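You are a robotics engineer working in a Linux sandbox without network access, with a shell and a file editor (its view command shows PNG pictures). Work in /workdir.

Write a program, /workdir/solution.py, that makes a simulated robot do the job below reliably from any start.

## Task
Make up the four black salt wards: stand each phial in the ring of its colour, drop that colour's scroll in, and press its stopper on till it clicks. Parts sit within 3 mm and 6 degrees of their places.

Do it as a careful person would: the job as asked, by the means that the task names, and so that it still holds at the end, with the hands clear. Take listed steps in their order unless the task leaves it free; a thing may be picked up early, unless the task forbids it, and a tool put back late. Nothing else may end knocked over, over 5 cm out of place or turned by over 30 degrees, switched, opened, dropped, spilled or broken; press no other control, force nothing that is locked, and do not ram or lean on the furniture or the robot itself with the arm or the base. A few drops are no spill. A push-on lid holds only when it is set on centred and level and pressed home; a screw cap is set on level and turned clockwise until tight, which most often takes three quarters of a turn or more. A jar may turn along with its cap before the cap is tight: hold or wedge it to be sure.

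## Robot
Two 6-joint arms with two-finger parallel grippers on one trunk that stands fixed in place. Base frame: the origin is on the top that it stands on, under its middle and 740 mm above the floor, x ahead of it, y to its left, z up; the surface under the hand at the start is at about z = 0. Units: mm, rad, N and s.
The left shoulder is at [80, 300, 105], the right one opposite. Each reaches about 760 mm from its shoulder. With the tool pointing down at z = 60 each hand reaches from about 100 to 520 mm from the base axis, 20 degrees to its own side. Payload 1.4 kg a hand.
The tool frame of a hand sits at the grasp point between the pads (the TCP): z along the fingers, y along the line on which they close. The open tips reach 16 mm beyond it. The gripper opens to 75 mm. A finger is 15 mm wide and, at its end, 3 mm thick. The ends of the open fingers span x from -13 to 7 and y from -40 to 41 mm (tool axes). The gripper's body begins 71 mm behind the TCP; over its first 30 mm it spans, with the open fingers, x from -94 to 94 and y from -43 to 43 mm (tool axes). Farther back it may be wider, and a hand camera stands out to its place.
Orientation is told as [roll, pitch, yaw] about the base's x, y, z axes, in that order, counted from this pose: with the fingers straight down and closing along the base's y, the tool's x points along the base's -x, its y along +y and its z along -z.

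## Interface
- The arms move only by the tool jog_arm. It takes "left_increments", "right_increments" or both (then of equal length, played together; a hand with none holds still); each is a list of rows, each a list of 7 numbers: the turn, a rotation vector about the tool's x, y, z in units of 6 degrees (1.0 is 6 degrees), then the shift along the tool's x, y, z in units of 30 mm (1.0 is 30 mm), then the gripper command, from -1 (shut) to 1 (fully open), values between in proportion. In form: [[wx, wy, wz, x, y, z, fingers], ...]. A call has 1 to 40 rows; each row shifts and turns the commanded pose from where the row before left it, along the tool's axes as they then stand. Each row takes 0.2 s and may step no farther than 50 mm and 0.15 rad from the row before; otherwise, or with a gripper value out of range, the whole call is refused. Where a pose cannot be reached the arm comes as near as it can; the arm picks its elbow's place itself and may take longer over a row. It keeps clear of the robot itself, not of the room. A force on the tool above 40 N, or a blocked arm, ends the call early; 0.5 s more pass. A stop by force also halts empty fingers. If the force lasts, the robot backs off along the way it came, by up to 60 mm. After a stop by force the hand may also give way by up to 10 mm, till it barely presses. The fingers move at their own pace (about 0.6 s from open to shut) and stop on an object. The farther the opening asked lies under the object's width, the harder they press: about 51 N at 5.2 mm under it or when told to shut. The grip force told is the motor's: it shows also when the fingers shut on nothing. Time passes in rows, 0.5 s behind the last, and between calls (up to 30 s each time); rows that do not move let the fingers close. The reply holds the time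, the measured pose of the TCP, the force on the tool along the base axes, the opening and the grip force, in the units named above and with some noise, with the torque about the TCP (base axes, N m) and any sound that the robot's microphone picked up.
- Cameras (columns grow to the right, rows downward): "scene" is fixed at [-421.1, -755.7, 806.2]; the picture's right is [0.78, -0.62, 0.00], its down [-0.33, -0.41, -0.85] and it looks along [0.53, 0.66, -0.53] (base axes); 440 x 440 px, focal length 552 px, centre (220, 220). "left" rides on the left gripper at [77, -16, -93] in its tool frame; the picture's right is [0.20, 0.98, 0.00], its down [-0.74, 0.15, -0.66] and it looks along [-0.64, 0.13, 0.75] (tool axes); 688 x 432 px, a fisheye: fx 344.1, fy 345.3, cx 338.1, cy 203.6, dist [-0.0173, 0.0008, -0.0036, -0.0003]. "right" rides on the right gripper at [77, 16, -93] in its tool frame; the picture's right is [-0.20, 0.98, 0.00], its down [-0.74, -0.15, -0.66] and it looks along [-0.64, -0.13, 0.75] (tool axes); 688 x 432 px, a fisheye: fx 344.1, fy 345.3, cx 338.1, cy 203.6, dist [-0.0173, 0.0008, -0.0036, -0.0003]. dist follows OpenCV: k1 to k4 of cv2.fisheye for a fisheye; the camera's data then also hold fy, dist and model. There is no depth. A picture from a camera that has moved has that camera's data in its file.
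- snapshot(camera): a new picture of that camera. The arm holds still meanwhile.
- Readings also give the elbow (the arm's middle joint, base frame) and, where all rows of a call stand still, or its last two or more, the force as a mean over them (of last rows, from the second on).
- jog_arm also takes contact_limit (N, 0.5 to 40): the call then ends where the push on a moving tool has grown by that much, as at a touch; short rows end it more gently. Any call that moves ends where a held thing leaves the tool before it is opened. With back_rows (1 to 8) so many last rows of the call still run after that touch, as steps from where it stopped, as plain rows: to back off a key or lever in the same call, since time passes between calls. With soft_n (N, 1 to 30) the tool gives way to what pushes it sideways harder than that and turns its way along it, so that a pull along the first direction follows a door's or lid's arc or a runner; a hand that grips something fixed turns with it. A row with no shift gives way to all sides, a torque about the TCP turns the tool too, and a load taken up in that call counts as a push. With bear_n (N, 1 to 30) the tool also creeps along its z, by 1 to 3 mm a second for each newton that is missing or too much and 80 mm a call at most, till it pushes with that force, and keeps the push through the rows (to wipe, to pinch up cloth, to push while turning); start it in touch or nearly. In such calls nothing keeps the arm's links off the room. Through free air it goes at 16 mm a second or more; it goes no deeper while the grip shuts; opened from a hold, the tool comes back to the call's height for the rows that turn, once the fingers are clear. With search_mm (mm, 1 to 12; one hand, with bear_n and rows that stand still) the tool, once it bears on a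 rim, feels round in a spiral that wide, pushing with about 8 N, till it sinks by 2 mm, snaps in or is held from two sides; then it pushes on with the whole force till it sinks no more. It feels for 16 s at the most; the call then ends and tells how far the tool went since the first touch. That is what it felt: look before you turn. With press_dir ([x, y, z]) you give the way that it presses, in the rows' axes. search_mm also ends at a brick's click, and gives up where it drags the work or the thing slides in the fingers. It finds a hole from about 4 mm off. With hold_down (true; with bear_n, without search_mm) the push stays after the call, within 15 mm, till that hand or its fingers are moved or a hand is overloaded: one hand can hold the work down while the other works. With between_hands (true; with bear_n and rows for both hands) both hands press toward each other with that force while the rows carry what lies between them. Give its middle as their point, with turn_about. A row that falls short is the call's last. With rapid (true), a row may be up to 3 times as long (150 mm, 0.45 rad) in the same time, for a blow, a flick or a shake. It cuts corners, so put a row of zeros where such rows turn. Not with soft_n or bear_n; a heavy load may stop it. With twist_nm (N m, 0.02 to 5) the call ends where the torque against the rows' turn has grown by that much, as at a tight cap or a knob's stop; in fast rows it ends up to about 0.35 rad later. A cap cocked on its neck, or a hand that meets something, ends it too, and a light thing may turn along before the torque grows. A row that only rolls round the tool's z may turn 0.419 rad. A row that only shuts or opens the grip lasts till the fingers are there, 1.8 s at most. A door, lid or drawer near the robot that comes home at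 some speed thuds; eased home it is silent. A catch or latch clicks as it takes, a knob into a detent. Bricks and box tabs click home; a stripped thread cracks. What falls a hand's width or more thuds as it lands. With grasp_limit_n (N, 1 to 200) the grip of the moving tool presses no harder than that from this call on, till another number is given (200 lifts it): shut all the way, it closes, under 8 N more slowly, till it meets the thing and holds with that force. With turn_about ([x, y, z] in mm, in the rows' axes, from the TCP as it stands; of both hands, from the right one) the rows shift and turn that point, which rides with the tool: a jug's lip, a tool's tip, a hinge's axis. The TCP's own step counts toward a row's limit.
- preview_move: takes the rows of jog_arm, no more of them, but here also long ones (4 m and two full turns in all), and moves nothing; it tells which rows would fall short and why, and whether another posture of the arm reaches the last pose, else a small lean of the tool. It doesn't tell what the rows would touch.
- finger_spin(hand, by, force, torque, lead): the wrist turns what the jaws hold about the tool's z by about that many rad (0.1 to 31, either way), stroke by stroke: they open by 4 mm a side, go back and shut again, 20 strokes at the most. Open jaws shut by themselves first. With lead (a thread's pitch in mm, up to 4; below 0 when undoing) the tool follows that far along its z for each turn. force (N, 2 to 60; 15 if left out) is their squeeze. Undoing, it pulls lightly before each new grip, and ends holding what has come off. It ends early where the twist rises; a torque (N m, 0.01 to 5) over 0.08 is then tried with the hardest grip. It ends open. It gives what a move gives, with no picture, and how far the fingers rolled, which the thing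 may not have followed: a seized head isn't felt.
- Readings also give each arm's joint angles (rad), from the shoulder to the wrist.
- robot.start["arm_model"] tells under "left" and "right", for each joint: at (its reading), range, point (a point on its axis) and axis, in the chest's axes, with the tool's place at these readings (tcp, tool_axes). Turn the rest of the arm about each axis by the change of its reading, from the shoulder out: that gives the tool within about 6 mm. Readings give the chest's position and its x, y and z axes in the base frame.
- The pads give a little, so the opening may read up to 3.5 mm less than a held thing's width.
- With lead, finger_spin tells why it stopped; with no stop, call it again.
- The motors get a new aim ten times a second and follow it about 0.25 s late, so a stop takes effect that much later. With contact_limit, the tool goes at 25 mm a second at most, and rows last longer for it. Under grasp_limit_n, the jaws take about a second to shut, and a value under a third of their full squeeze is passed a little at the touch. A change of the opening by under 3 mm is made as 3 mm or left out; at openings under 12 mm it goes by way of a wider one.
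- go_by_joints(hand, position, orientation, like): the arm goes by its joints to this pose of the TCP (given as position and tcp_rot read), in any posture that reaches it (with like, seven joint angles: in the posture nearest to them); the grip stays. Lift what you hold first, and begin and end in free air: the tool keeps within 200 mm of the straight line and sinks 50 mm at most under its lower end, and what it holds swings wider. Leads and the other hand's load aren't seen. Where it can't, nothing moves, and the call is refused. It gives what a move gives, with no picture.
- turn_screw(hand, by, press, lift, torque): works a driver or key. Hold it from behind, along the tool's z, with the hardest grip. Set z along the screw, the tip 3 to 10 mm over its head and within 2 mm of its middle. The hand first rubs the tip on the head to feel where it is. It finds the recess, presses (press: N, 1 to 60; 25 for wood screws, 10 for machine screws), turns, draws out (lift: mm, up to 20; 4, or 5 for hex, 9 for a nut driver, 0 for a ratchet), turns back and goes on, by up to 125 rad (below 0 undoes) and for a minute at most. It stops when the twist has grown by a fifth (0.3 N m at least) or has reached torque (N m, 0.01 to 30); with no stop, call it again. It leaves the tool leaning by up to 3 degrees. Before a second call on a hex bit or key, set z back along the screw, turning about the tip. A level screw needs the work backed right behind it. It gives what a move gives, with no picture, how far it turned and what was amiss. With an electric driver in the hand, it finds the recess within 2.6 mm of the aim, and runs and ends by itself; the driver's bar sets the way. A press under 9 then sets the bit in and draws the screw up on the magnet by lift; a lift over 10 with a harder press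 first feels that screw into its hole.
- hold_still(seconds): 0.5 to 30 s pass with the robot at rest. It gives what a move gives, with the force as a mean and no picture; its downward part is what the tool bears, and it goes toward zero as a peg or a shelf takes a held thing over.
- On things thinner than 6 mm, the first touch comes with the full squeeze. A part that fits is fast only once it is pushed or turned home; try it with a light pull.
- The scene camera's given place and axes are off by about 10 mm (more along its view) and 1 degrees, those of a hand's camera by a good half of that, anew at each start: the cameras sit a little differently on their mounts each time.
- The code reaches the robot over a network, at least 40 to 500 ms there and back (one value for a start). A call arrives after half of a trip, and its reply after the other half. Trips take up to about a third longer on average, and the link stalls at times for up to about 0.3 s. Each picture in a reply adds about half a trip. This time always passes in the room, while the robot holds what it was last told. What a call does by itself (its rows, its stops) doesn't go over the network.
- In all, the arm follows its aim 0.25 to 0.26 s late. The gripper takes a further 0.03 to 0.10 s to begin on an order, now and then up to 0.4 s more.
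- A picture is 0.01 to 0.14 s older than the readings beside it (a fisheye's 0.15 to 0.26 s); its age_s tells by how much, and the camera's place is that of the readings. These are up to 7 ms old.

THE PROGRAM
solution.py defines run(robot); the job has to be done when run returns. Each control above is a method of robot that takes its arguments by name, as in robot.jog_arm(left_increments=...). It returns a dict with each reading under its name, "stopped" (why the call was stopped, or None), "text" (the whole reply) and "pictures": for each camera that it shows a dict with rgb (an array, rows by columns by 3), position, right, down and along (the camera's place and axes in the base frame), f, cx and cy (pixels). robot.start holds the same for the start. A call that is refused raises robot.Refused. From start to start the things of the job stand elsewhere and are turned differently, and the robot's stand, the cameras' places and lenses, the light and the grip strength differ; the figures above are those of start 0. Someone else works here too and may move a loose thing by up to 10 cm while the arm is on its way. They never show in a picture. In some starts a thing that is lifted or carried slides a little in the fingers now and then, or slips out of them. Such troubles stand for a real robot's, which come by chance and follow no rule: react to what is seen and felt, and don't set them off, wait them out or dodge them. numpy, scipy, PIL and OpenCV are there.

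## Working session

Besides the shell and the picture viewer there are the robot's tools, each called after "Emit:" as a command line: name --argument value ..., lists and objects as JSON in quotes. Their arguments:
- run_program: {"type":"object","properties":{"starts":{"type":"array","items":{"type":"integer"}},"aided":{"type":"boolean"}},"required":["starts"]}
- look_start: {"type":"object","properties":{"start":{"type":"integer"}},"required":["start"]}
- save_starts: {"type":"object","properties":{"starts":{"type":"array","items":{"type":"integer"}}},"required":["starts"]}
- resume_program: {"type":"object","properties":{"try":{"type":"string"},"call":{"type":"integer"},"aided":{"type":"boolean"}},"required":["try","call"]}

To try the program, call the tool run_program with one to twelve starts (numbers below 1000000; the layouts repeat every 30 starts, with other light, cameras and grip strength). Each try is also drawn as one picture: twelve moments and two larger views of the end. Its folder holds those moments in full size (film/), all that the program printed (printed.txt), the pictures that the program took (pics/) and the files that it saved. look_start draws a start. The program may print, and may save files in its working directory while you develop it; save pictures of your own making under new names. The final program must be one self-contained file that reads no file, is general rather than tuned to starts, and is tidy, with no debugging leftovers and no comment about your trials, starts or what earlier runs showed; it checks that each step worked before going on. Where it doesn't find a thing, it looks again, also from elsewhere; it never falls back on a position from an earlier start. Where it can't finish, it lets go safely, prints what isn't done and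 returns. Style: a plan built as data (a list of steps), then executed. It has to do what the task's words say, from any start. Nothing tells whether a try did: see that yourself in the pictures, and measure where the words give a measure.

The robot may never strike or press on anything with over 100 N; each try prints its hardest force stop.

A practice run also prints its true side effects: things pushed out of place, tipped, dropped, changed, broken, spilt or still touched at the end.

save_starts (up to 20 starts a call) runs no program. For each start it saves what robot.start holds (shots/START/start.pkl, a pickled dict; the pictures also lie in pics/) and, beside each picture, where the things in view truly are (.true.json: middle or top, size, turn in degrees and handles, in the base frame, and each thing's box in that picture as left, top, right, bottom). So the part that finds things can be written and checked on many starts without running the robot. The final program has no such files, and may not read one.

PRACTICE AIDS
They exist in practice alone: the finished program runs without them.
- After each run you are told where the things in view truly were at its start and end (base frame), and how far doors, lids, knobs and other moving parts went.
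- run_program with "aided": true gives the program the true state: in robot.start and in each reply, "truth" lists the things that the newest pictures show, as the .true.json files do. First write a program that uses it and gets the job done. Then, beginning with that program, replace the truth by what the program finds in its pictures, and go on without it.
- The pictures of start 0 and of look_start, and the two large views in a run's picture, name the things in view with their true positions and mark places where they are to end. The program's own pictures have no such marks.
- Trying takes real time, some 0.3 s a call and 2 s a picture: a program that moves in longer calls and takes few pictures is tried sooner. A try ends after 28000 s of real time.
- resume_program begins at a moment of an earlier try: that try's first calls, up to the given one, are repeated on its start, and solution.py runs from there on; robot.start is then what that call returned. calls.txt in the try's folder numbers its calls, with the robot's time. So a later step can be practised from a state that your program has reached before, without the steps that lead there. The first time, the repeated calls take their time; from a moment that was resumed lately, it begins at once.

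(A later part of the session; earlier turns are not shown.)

Emit:
run_program --starts '[3270,3302,3334,3367,3400,3432,3466,3500]'

```text
start 3270: the program ran to its end; ended at 623 s after 356 calls; force stops 0; side effects: none; picture: runs/047_start3270/film.png
truly, at the start (base frame, mm): soapstone holder middle [338.0, 138.0, 16.0], turned -5.0 degrees; green phial middle [381.0, 440.0, 54.0], turned -92.0 degrees; green scroll middle [445.0, -171.0, 36.0], turned 102.0 degrees; yellow phial middle [249.0, 444.0, 54.0], turned -92.0 degrees; yellow scroll middle [410.0, -274.0, 18.0], turned 116.0 degrees; red phial middle [444.0, 348.0, 54.0], turned -92.0 degrees; red scroll middle [188.0, -72.0, 18.0], turned 101.0 degrees; blue phial middle [312.0, 352.0, 54.0], turned -92.0 degrees; blue scroll middle [341.0, -46.0, 18.0], turned -17.0 degrees; green stopper middle [519.0, -170.0, 13.0], turned -74.0 degrees; yellow stopper middle [449.0, -113.0, 30.0], turned 59.0 degrees; red stopper middle [342.0, -232.0, 30.0], turned -147.0 degrees; blue stopper middle [183.0, -178.0, 12.0], turned 97.0 degrees; phial board middle [348.0, 401.0, 9.0], turned -92.0 degrees; stopper board middle [360.0, -159.0, 9.0], turned -90.0 degrees; ward set leaflet middle [612.0, 151.0, 133.0], turned -91.0 degrees
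truly, at the end (base frame, mm): soapstone holder middle [338.0, 138.0, 16.0], turned -5.0 degrees; green phial middle [257.0, 146.0, 60.0], turned -152.0 degrees; green scroll middle [256.0, 145.0, 80.0], turned 173.0 degrees; yellow phial middle [311.0, 140.0, 60.0], turned -152.0 degrees; yellow scroll middle [309.0, 140.0, 80.0], turned -173.0 degrees; red phial middle [365.0, 136.0, 60.0], turned -134.0 degrees; red scroll middle [363.0, 134.0, 80.0], turned 143.0 degrees; blue phial middle [419.0, 131.0, 60.0], turned -128.0 degrees; blue scroll middle [418.0, 132.0, 80.0], turned 7.0 degrees; green stopper middle [257.0, 146.0, 113.0], turned 2.0 degrees; yellow stopper middle [311.0, 140.0, 113.0], turned 89.0 degrees; red stopper middle [365.0, 136.0, 113.0], turned -99.0 degrees; blue stopper middle [419.0, 131.0, 113.0], turned 133.0 degrees; purple t-shirt middle [190.0, -490.0, 26.0], its own corners (two of the hem, then the upper outer ends) [[102.0, -443.0, 2.0], [218.0, -561.0, 2.0], [237.0, -539.0, 16.0], [168.0, -416.0, 1.0]], the middle of its top edge [297.0, -554.0, 8.0], 20% lying open; phial board middle [348.0, 401.0, 9.0], turned -92.0 degrees; stopper board middle [360.0, -159.0, 9.0], turned -90.0 degrees
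setback: the green stopper is not where it seemed
setback: the green stopper is not where it seemed

start 3302: the program ran to its end; ended at 521 s after 314 calls; force stops 0; side effects: none; picture: runs/047_start3302/film.png
truly, at the start (base frame, mm): soapstone holder middle [299.0, 128.0, 16.0], turned 38.0 degrees; green phial middle [385.0, 447.0, 54.0], turned -92.0 degrees; green scroll middle [329.0, -289.0, 18.0], turned 8.0 degrees; yellow phial middle [253.0, 451.0, 54.0], turned -92.0 degrees; yellow scroll middle [446.0, -195.0, 36.0], turned 25.0 degrees; red phial middle [448.0, 355.0, 54.0], turned -92.0 degrees; red scroll middle [191.0, -80.0, 18.0], turned 116.0 degrees; blue phial middle [316.0, 359.0, 54.0], turned -92.0 degrees; blue scroll middle [491.0, -148.0, 36.0], turned 122.0 degrees; green stopper middle [405.0, -54.0, 12.0], turned -106.0 degrees; yellow stopper middle [472.0, -61.0, 12.0], turned 109.0 degrees; red stopper middle [342.0, -69.0, 12.0], turned -136.0 degrees; blue stopper middle [247.0, -165.0, 30.0], turned -54.0 degrees; phial board middle [352.0, 408.0, 9.0], turned -92.0 degrees; stopper board middle [360.0, -159.0, 9.0], turned -90.0 degrees; ward set leaflet middle [627.0, 145.0, 133.0], turned -89.0 degrees
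truly, at the end (base frame, mm): soapstone holder middle [299.0, 128.0, 16.0], turned 38.0 degrees; green phial middle [235.0, 78.0, 60.0], turned -169.0 degrees; green scroll middle [235.0, 78.0, 80.0], turned 68.0 degrees; yellow phial middle [278.0, 111.0, 60.0], turned -116.0 degrees; yellow scroll middle [279.0, 110.0, 80.0], turned 72.0 degrees; red phial middle [321.0, 145.0, 60.0], turned -128.0 degrees; red scroll middle [320.0, 143.0, 80.0], turned 151.0 degrees; blue phial middle [363.0, 178.0, 60.0], turned -104.0 degrees; blue scroll middle [361.0, 178.0, 80.0], turned 148.0 degrees; green stopper middle [235.0, 78.0, 113.0], turned -118.0 degrees; yellow stopper middle [278.0, 111.0, 113.0], turned 114.0 degrees; red stopper middle [321.0, 145.0, 113.0], turned -88.0 degrees; blue stopper middle [363.0, 178.0, 113.0], turned 6.0 degrees; phial board middle [352.0, 408.0, 9.0], turned -92.0 degrees; purple t-shirt middle [190.0, -490.0, 26.0], its own corners (two of the hem, then the upper outer ends) [[102.0, -443.0, 2.0], [218.0, -561.0, 2.0], [237.0, -539.0, 16.0], [168.0, -416.0, 1.0]], the middle of its top edge [297.0, -554.0, 8.0], 20% lying open; stopper board middle [360.0, -159.0, 9.0], turned -90.0 degrees

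start 3334: the program ran to its end; ended at 724 s after 354 calls; force stops 0; side effects: none; picture: runs/047_start3334/film.png
truly, at the start (base frame, mm): soapstone holder middle [345.0, 122.0, 16.0], turned -60.0 degrees; green phial middle [380.0, 455.0, 54.0], turned -86.0 degrees; green scroll middle [413.0, -192.0, 36.0], turned 116.0 degrees; yellow phial middle [248.0, 444.0, 54.0], turned -86.0 degrees; yellow scroll middle [485.0, -196.0, 18.0], turned -26.0 degrees; red phial middle [453.0, 370.0, 54.0], turned -86.0 degrees; red scroll middle [288.0, -30.0, 18.0], turned 119.0 degrees; blue phial middle [321.0, 360.0, 54.0], turned -86.0 degrees; blue scroll middle [393.0, -263.0, 8.0], turned -5.0 degrees; green stopper middle [349.0, -215.0, 30.0], turned -16.0 degrees; yellow stopper middle [505.0, -142.0, 13.0], turned 84.0 degrees; red stopper middle [455.0, -287.0, 12.0], turned -54.0 degrees; phial board middle [351.0, 412.0, 9.0], turned -86.0 degrees; stopper board middle [335.0, -160.0, 9.0], turned -95.0 degrees; purple t-shirt middle [190.0, -490.0, 26.0], its own corners (two of the hem, then the upper outer ends) [[102.0, -443.0, 2.0], [218.0, -561.0, 2.0], [237.0, -539.0, 16.0], [168.0, -416.0, 1.0]], the middle of its top edge [297.0, -554.0, 8.0], 20% lying open; ward set leaflet middle [628.0, 76.0, 133.0], turned -89.0 degrees
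truly, at the end (base frame, mm): soapstone holder middle [345.0, 122.0, 16.0], turned -60.0 degrees; green phial middle [305.0, 192.0, 60.0], turned -131.0 degrees; green scroll middle [303.0, 192.0, 80.0], turned 151.0 degrees; yellow phial middle [332.0, 146.0, 60.0], turned -158.0 degrees; yellow scroll middle [330.0, 145.0, 80.0], turned 45.0 degrees; red phial middle [359.0, 98.0, 60.0], turned -133.0 degrees; red scroll middle [359.0, 98.0, 80.0], turned 142.0 degrees; blue phial middle [386.0, 52.0, 60.0], turned -140.0 degrees; blue scroll middle [386.0, 51.0, 80.0], turned -143.0 degrees; green stopper middle [305.0, 192.0, 113.0], turned -22.0 degrees; yellow stopper middle [332.0, 146.0, 113.0], turned 165.0 degrees; red stopper middle [359.0, 98.0, 113.0], turned 0.0 degrees; blue stopper middle [386.0, 52.0, 113.0], turned 114.0 degrees; purple t-shirt middle [190.0, -490.0, 26.0], its own corners (two of the hem, then the upper outer ends) [[102.0, -443.0, 2.0], [218.0, -561.0, 2.0], [237.0, -539.0, 16.0], [168.0, -416.0, 1.0]], the middle of its top edge [297.0, -554.0, 8.0], 20% lying open; stopper board middle [335.0, -160.0, 9.0], turned -95.0 degrees; phial board middle [351.0, 412.0, 9.0], turned -86.0 degrees

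start 3367: the program ran to its end; ended at 621 s after 353 calls; force stops 0; side effects: none; picture: runs/047_start3367/film.png
truly, at the start (base frame, mm): soapstone holder middle [327.0, 102.0, 16.0], turned -37.0 degrees; green phial middle [392.0, 431.0, 54.0], turned -90.0 degrees; green scroll middle [376.0, -105.0, 36.0], turned -10.0 degrees; yellow phial middle [260.0, 431.0, 54.0], turned -90.0 degrees; yellow scroll middle [333.0, -53.0, 18.0], turned 135.0 degrees; red phial middle [458.0, 341.0, 54.0], turned -90.0 degrees; red scroll middle [195.0, -57.0, 8.0], turned 22.0 degrees; blue phial middle [326.0, 341.0, 54.0], turned -90.0 degrees; blue scroll middle [304.0, -151.0, 36.0], turned -147.0 degrees; green stopper middle [428.0, -127.0, 30.0], turned -108.0 degrees; yellow stopper middle [464.0, -263.0, 12.0], turned -43.0 degrees; red stopper middle [373.0, -202.0, 30.0], turned 127.0 degrees; blue stopper middle [157.0, -177.0, 12.0], turned -46.0 degrees; phial board middle [360.0, 391.0, 9.0], turned -90.0 degrees; stopper board middle [349.0, -157.0, 9.0], turned -90.0 degrees; purple t-shirt middle [190.0, -490.0, 26.0], its own corners (two of the hem, then the upper outer ends) [[102.0, -443.0, 2.0], [218.0, -561.0, 2.0], [237.0, -539.0, 16.0], [168.0, -416.0, 1.0]], the middle of its top edge [297.0, -554.0, 8.0], 20% lying open
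truly, at the end (base frame, mm): soapstone holder middle [327.0, 102.0, 16.0], turned -37.0 degrees; green phial middle [261.0, 151.0, 60.0], turned -149.0 degrees; green scroll middle [262.0, 150.0, 80.0], turned 0.0 degrees; yellow phial middle [305.0, 118.0, 60.0], turned -162.0 degrees; yellow scroll middle [307.0, 118.0, 80.0], turned 147.0 degrees; red phial middle [348.0, 86.0, 60.0], turned -126.0 degrees; red scroll middle [346.0, 86.0, 80.0], turned -48.0 degrees; blue phial middle [391.0, 53.0, 60.0], turned -139.0 degrees; blue scroll middle [389.0, 53.0, 80.0], turned -122.0 degrees; green stopper middle [261.0, 151.0, 113.0], turned -60.0 degrees; yellow stopper middle [305.0, 118.0, 113.0], turned -2.0 degrees; red stopper middle [348.0, 86.0, 113.0], turned 156.0 degrees; blue stopper middle [391.0, 53.0, 113.0], turned 2.0 degrees; purple t-shirt middle [190.0, -490.0, 26.0], its own corners (two of the hem, then the upper outer ends) [[102.0, -443.0, 2.0], [218.0, -561.0, 2.0], [237.0, -539.0, 16.0], [168.0, -416.0, 1.0]], the middle of its top edge [297.0, -554.0, 8.0], 20% lying open; phial board middle [360.0, 391.0, 9.0], turned -90.0 degrees; stopper board middle [349.0, -157.0, 9.0], turned -90.0 degrees

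start 3400: the program ran to its end; ended at 562 s after 319 calls; force stops 0; side effects: none; picture: runs/047_start3400/film.png
truly, at the start (base frame, mm): soapstone holder middle [307.0, 54.0, 16.0], turned 14.0 degrees; green phial middle [392.0, 381.0, 54.0], turned -90.0 degrees; green scroll middle [359.0, -177.0, 36.0], turned 37.0 degrees; yellow phial middle [260.0, 381.0, 54.0], turned -90.0 degrees; yellow scroll middle [357.0, -108.0, 18.0], turned 47.0 degrees; red phial middle [458.0, 291.0, 54.0], turned -90.0 degrees; blue phial middle [326.0, 291.0, 54.0], turned -90.0 degrees; blue scroll middle [340.0, -143.0, 36.0], turned -48.0 degrees; green stopper middle [454.0, -103.0, 12.0], turned -33.0 degrees; yellow stopper middle [328.0, -227.0, 30.0], turned 135.0 degrees; red stopper middle [511.0, -311.0, 12.0], turned 139.0 degrees; blue stopper middle [264.0, -335.0, 12.0], turned -56.0 degrees; phial board middle [360.0, 341.0, 9.0], turned -90.0 degrees; stopper board middle [360.0, -209.0, 9.0], turned -90.0 degrees; ward set leaflet middle [617.0, 112.0, 133.0], turned -90.0 degrees; purple t-shirt middle [190.0, -540.0, 26.0], its own corners (two of the hem, then the upper outer ends) [[102.0, -493.0, 2.0], [218.0, -611.0, 2.0], [237.0, -589.0, 16.0], [168.0, -466.0, 1.0]], the middle of its top edge [297.0, -604.0, 8.0], 20% lying open
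truly, at the end (base frame, mm): soapstone holder middle [307.0, 54.0, 16.0], turned 14.0 degrees; green phial middle [229.0, 35.0, 60.0], turned -152.0 degrees; green scroll middle [230.0, 34.0, 80.0], turned 118.0 degrees; yellow phial middle [281.0, 47.0, 60.0], turned -126.0 degrees; yellow scroll middle [279.0, 47.0, 80.0], turned 55.0 degrees; red phial middle [333.0, 60.0, 60.0], turned -126.0 degrees; red scroll middle [335.0, 59.0, 80.0], turned -109.0 degrees; blue phial middle [385.0, 73.0, 60.0], turned -109.0 degrees; blue scroll middle [386.0, 72.0, 80.0], turned -30.0 degrees; green stopper middle [229.0, 35.0, 113.0], turned 3.0 degrees; yellow stopper middle [281.0, 47.0, 113.0], turned 178.0 degrees; red stopper middle [333.0, 60.0, 113.0], turned -162.0 degrees; blue stopper middle [385.0, 73.0, 113.0], turned 39.0 degrees; phial board middle [360.0, 341.0, 9.0], turned -90.0 degrees; stopper board middle [360.0, -209.0, 9.0], turned -90.0 degrees; purple t-shirt middle [190.0, -540.0, 26.0], its own corners (two of the hem, then the upper outer ends) [[102.0, -493.0, 2.0], [218.0, -611.0, 2.0], [237.0, -589.0, 16.0], [168.0, -466.0, 1.0]], the middle of its top edge [297.0, -604.0, 8.0], 20% lying open
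setback: the right arm stopped short: out of reach

start 3432: the program ran to its end; ended at 574 s after 343 calls; force stops 0; side effects: none; picture: runs/047_start3432/film.png
truly, at the start (base frame, mm): soapstone holder middle [388.0, -162.0, 16.0], turned 83.0 degrees; green phial middle [374.0, 170.0, 54.0], turned -86.0 degrees; green scroll middle [421.0, -506.0, 36.0], turned -34.0 degrees; yellow phial middle [243.0, 162.0, 54.0], turned -86.0 degrees; yellow scroll middle [439.0, -466.0, 36.0], turned -80.0 degrees; red phial middle [446.0, 84.0, 54.0], turned -86.0 degrees; red scroll middle [206.0, -361.0, 18.0], turned -144.0 degrees; blue phial middle [314.0, 76.0, 54.0], turned -86.0 degrees; blue scroll middle [420.0, -349.0, 18.0], turned 135.0 degrees; green stopper middle [395.0, -570.0, 12.0], turned 78.0 degrees; yellow stopper middle [308.0, -364.0, 12.0], turned -56.0 degrees; red stopper middle [460.0, -556.0, 13.0], turned -3.0 degrees; blue stopper middle [196.0, -558.0, 12.0], turned -84.0 degrees; phial board middle [345.0, 128.0, 9.0], turned -86.0 degrees; stopper board middle [360.0, -459.0, 9.0], turned -90.0 degrees; purple t-shirt middle [190.0, -790.0, 26.0], its own corners (two of the hem, then the upper outer ends) [[102.0, -743.0, 2.0], [218.0, -861.0, 2.0], [237.0, -839.0, 16.0], [168.0, -716.0, 1.0]], the middle of its top edge [297.0, -854.0, 8.0], 20% lying open
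truly, at the end (base frame, mm): soapstone holder middle [388.0, -162.0, 16.0], turned 83.0 degrees; green phial middle [379.0, -242.0, 60.0], turned -163.0 degrees; green scroll middle [378.0, -243.0, 80.0], turned -5.0 degrees; yellow phial middle [385.0, -188.0, 60.0], turned -129.0 degrees; yellow scroll middle [384.0, -190.0, 80.0], turned -45.0 degrees; red phial middle [391.0, -134.0, 60.0], turned -98.0 degrees; red scroll middle [391.0, -136.0, 80.0], turned -156.0 degrees; blue phial middle [397.0, -81.0, 60.0], turned -86.0 degrees; blue scroll middle [396.0, -82.0, 80.0], turned 176.0 degrees; green stopper middle [379.0, -242.0, 113.0], turned 119.0 degrees; yellow stopper middle [385.0, -188.0, 113.0], turned 28.0 degrees; red stopper middle [391.0, -134.0, 113.0], turned 124.0 degrees; blue stopper middle [397.0, -81.0, 113.0], turned 24.0 degrees; phial board middle [345.0, 128.0, 9.0], turned -86.0 degrees; stopper board middle [360.0, -459.0, 9.0], turned -90.0 degrees; ward set leaflet middle [617.0, -184.0, 133.0], turned -90.0 degrees

start 3466: the program ran to its end; ended at 710 s after 331 calls; force stops 0; side effects: none; picture: runs/047_start3466/film.png
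truly, at the start (base frame, mm): soapstone holder middle [368.0, 87.0, 16.0], turned -47.0 degrees; green phial middle [385.0, 428.0, 54.0], turned -89.0 degrees; green scroll middle [442.0, -264.0, 18.0], turned -124.0 degrees; yellow phial middle [253.0, 425.0, 54.0], turned -89.0 degrees; yellow scroll middle [475.0, -113.0, 36.0], turned -40.0 degrees; red phial middle [453.0, 339.0, 54.0], turned -89.0 degrees; red scroll middle [215.0, -40.0, 8.0], turned 179.0 degrees; blue phial middle [321.0, 336.0, 54.0], turned -89.0 degrees; blue scroll middle [332.0, -135.0, 36.0], turned -63.0 degrees; green stopper middle [340.0, -178.0, 30.0], turned -85.0 degrees; yellow stopper middle [381.0, -110.0, 30.0], turned -151.0 degrees; red stopper middle [388.0, -265.0, 12.0], turned 5.0 degrees; phial board middle [354.0, 387.0, 9.0], turned -89.0 degrees; stopper board middle [338.0, -141.0, 9.0], turned -91.0 degrees; purple t-shirt middle [190.0, -490.0, 26.0], its own corners (two of the hem, then the upper outer ends) [[102.0, -443.0, 2.0], [218.0, -561.0, 2.0], [237.0, -539.0, 16.0], [168.0, -416.0, 1.0]], the middle of its top edge [297.0, -554.0, 8.0], 20% lying open; ward set leaflet middle [628.0, 91.0, 133.0], turned -92.0 degrees
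truly, at the end (base frame, mm): soapstone holder middle [368.0, 87.0, 16.0], turned -47.0 degrees; green phial middle [313.0, 146.0, 60.0], turned -142.0 degrees; green scroll middle [313.0, 147.0, 80.0], turned -83.0 degrees; yellow phial middle [350.0, 107.0, 60.0], turned -155.0 degrees; yellow scroll middle [350.0, 106.0, 80.0], turned -12.0 degrees; red phial middle [387.0, 67.0, 60.0], turned -125.0 degrees; red scroll middle [387.0, 68.0, 80.0], turned 171.0 degrees; blue phial middle [423.0, 27.0, 60.0], turned -136.0 degrees; blue scroll middle [424.0, 25.0, 80.0], turned -41.0 degrees; green stopper middle [313.0, 146.0, 113.0], turned -55.0 degrees; yellow stopper middle [350.0, 107.0, 113.0], turned -133.0 degrees; red stopper middle [387.0, 67.0, 113.0], turned 40.0 degrees; blue stopper middle [423.0, 27.0, 113.0], turned 120.0 degrees; purple t-shirt middle [190.0, -490.0, 26.0], its own corners (two of the hem, then the upper outer ends) [[102.0, -443.0, 2.0], [218.0, -561.0, 2.0], [237.0, -539.0, 16.0], [168.0, -416.0, 1.0]], the middle of its top edge [297.0, -554.0, 8.0], 20% lying open; phial board middle [354.0, 387.0, 9.0], turned -89.0 degrees; stopper board middle [338.0, -141.0, 9.0], turned -91.0 degrees

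start 3500: the program ran to its end; ended at 743 s after 339 calls; force stops 0; side effects: none; picture: runs/047_start3500/film.png
truly, at the start (base frame, mm): soapstone holder middle [302.0, 113.0, 16.0], turned 174.0 degrees; green phial middle [383.0, 442.0, 54.0], turned -94.0 degrees; green scroll middle [338.0, -57.0, 18.0], turned 71.0 degrees; yellow phial middle [251.0, 451.0, 54.0], turned -94.0 degrees; yellow scroll middle [451.0, -44.0, 18.0], turned 61.0 degrees; red phial middle [443.0, 348.0, 54.0], turned -94.0 degrees; red scroll middle [162.0, -75.0, 18.0], turned -124.0 degrees; blue phial middle [311.0, 357.0, 54.0], turned -94.0 degrees; blue scroll middle [365.0, -132.0, 36.0], turned -145.0 degrees; green stopper middle [321.0, -139.0, 30.0], turned -74.0 degrees; yellow stopper middle [412.0, -281.0, 12.0], turned -69.0 degrees; red stopper middle [429.0, -118.0, 30.0], turned 127.0 degrees; blue stopper middle [238.0, -284.0, 12.0], turned 86.0 degrees; phial board middle [348.0, 404.0, 9.0], turned -94.0 degrees; stopper board middle [360.0, -159.0, 9.0], turned -90.0 degrees; ward set leaflet middle [626.0, 133.0, 133.0], turned -89.0 degrees
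truly, at the end (base frame, mm): soapstone holder middle [302.0, 113.0, 16.0], turned 174.0 degrees; green phial middle [383.0, 105.0, 60.0], turned -148.0 degrees; green scroll middle [382.0, 105.0, 80.0], turned 97.0 degrees; yellow phial middle [330.0, 111.0, 60.0], turned -166.0 degrees; yellow scroll middle [328.0, 110.0, 80.0], turned 68.0 degrees; red phial middle [275.0, 117.0, 60.0], turned -142.0 degrees; red scroll middle [277.0, 116.0, 80.0], turned -88.0 degrees; blue phial middle [222.0, 122.0, 60.0], turned -136.0 degrees; blue scroll middle [221.0, 121.0, 80.0], turned -96.0 degrees; green stopper middle [383.0, 105.0, 113.0], turned -43.0 degrees; yellow stopper middle [330.0, 111.0, 113.0], turned -21.0 degrees; red stopper middle [275.0, 117.0, 113.0], turned 163.0 degrees; blue stopper middle [222.0, 122.0, 113.0], turned 104.0 degrees; phial board middle [348.0, 404.0, 9.0], turned -94.0 degrees; purple t-shirt middle [190.0, -490.0, 26.0], its own corners (two of the hem, then the upper outer ends) [[102.0, -443.0, 2.0], [218.0, -561.0, 2.0], [237.0, -539.0, 16.0], [168.0, -416.0, 1.0]], the middle of its top edge [297.0, -554.0, 8.0], 20% lying open; stopper board middle [360.0, -159.0, 9.0], turned -90.0 degrees
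```

View /workdir/runs/046_start3208/film.png

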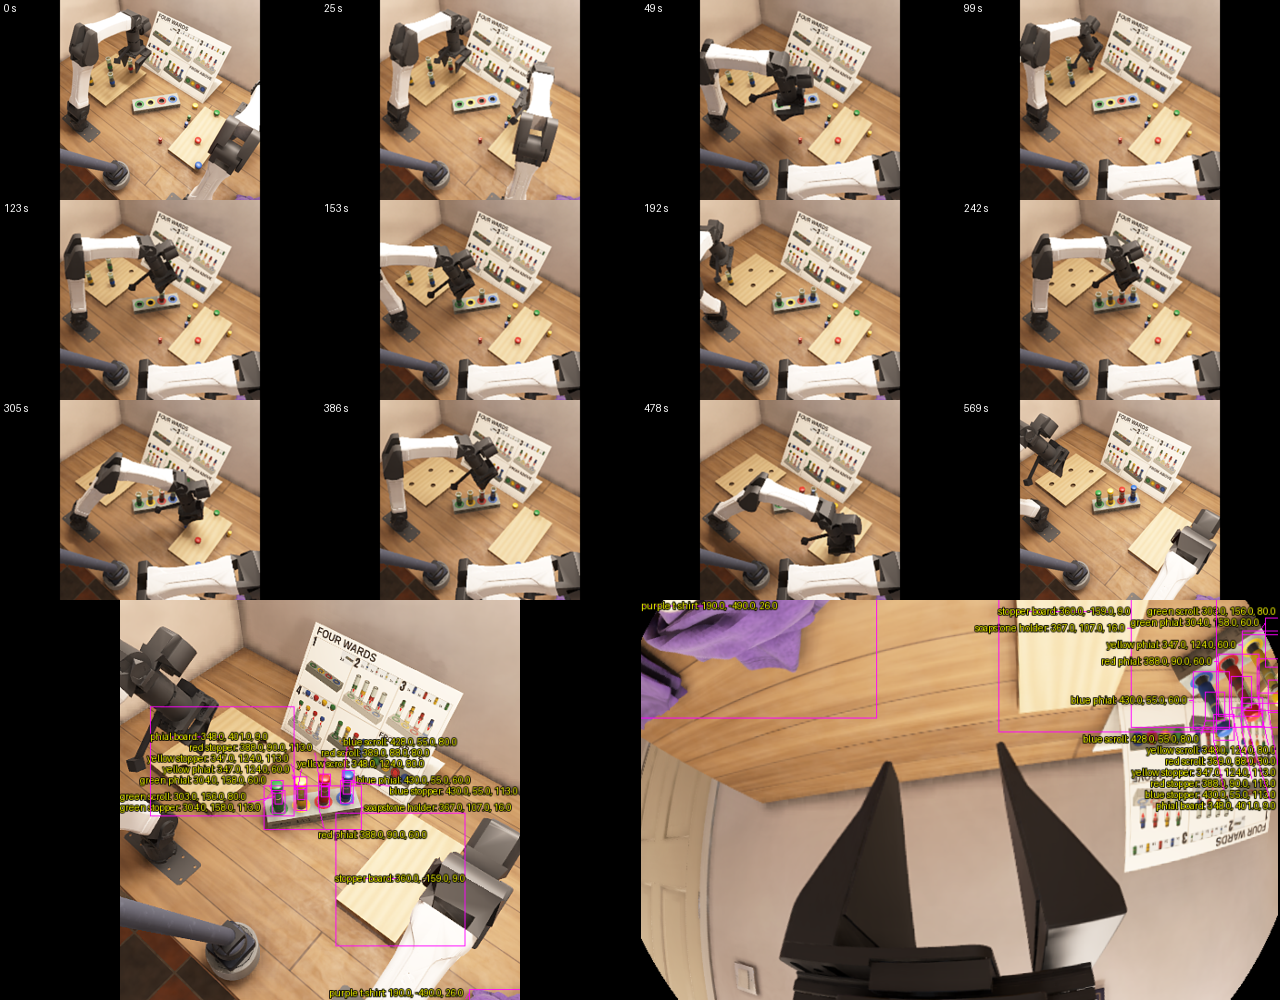

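```bash
cd /workdir && md5sum solution.py runs/sol046_final.py && grep -H . runs/04[67]_*/printed.txt; python3 - <<'E'
import numpy as np
# holder x, y, turn; then phial xy and scroll xy for green, yellow, red, blue, as reported at the end of each try
D={3022:(352,85,77, 334,6,334,4, 345,58,346,57, 358,112,356,113, 370,164,368,164),
3053:(422,15,83, 412,-65,410,-66, 419,-11,420,-10, 425,42,425,40, 432,96,431,94),
3084:(346,121,5, 266,114,265,113, 320,119,318,117, 372,123,373,125, 427,127,426,125),
3115:(352,71,-5, 272,78,270,78, 326,74,326,74, 379,69,378,70, 433,65,432,65),
3146:(341,40,-155, 414,74,413,72, 365,51,366,50, 317,28,317,29, 268,5,269,4),
3177:(305,83,47, 250,24,251,25, 286,64,288,65, 324,103,326,103, 361,143,359,143),
3208:(367,107,-39, 304,158,303,156, 347,124,348,124, 388,90,389,88, 430,55,428,55),
3239:(287,107,134, 343,49,345,50, 306,88,306,86, 269,127,268,126, 231,167,231,166),
3270:(338,138,-5, 257,146,256,145, 311,140,309,140, 365,136,363,134, 419,131,418,132),
3302:(299,128,38, 235,78,235,78, 278,111,279,110, 321,145,320,143, 363,178,361,178),
3334:(345,122,-60, 305,192,303,192, 332,146,330,145, 359,98,359,98, 386,52,386,51),
3367:(327,102,-37, 261,151,262,150, 305,118,307,118, 348,86,346,86, 391,53,389,53),
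3400:(307,54,14, 229,35,230,34, 281,47,279,47, 333,60,335,59, 385,73,386,72),
3432:(388,-162,83, 379,-242,378,-243, 385,-188,384,-190, 391,-134,391,-136, 397,-81,396,-82),
3466:(368,87,-47, 313,146,313,147, 350,107,350,106, 387,67,387,68, 423,27,424,25),
3500:(302,113,174, 383,105,382,105, 330,111,328,110, 275,117,277,116, 222,122,221,121)}
a=b=0
for s,d in D.items():
    u=np.array([np.cos(np.radians(d[2])),np.sin(np.radians(d[2]))]); P=np.reshape(d[3:],(4,2,2)); R=np.array(d[:2])+np.outer([-81,-27,27,81],u)
    a=max(a,np.linalg.norm(P[:,0]-R,axis=1).max()); b=max(b,np.linalg.norm(P[:,0]-P[:,1],axis=1).max())
print(len(D),'tries; worst phial to ring centre %.1f mm; worst scroll to phial axis %.1f mm'%(a,b))
E
```

```text
2f80807d96f3d8a6db3e0f5489a797fb  solution.py
2f80807d96f3d8a6db3e0f5489a797fb  runs/sol046_final.py
runs/046_start3208/printed.txt:setback: the green scroll is not where it seemed
runs/046_start3208/printed.txt:setback: the blue stopper is not where it seemed
runs/047_start3270/printed.txt:setback: the green stopper is not where it seemed
runs/047_start3270/printed.txt:setback: the green stopper is not where it seemed
runs/047_start3400/printed.txt:setback: the right arm stopped short: out of reach
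16 tries; worst phial to ring centre 1.8 mm; worst scroll to phial axis 2.8 mm
```

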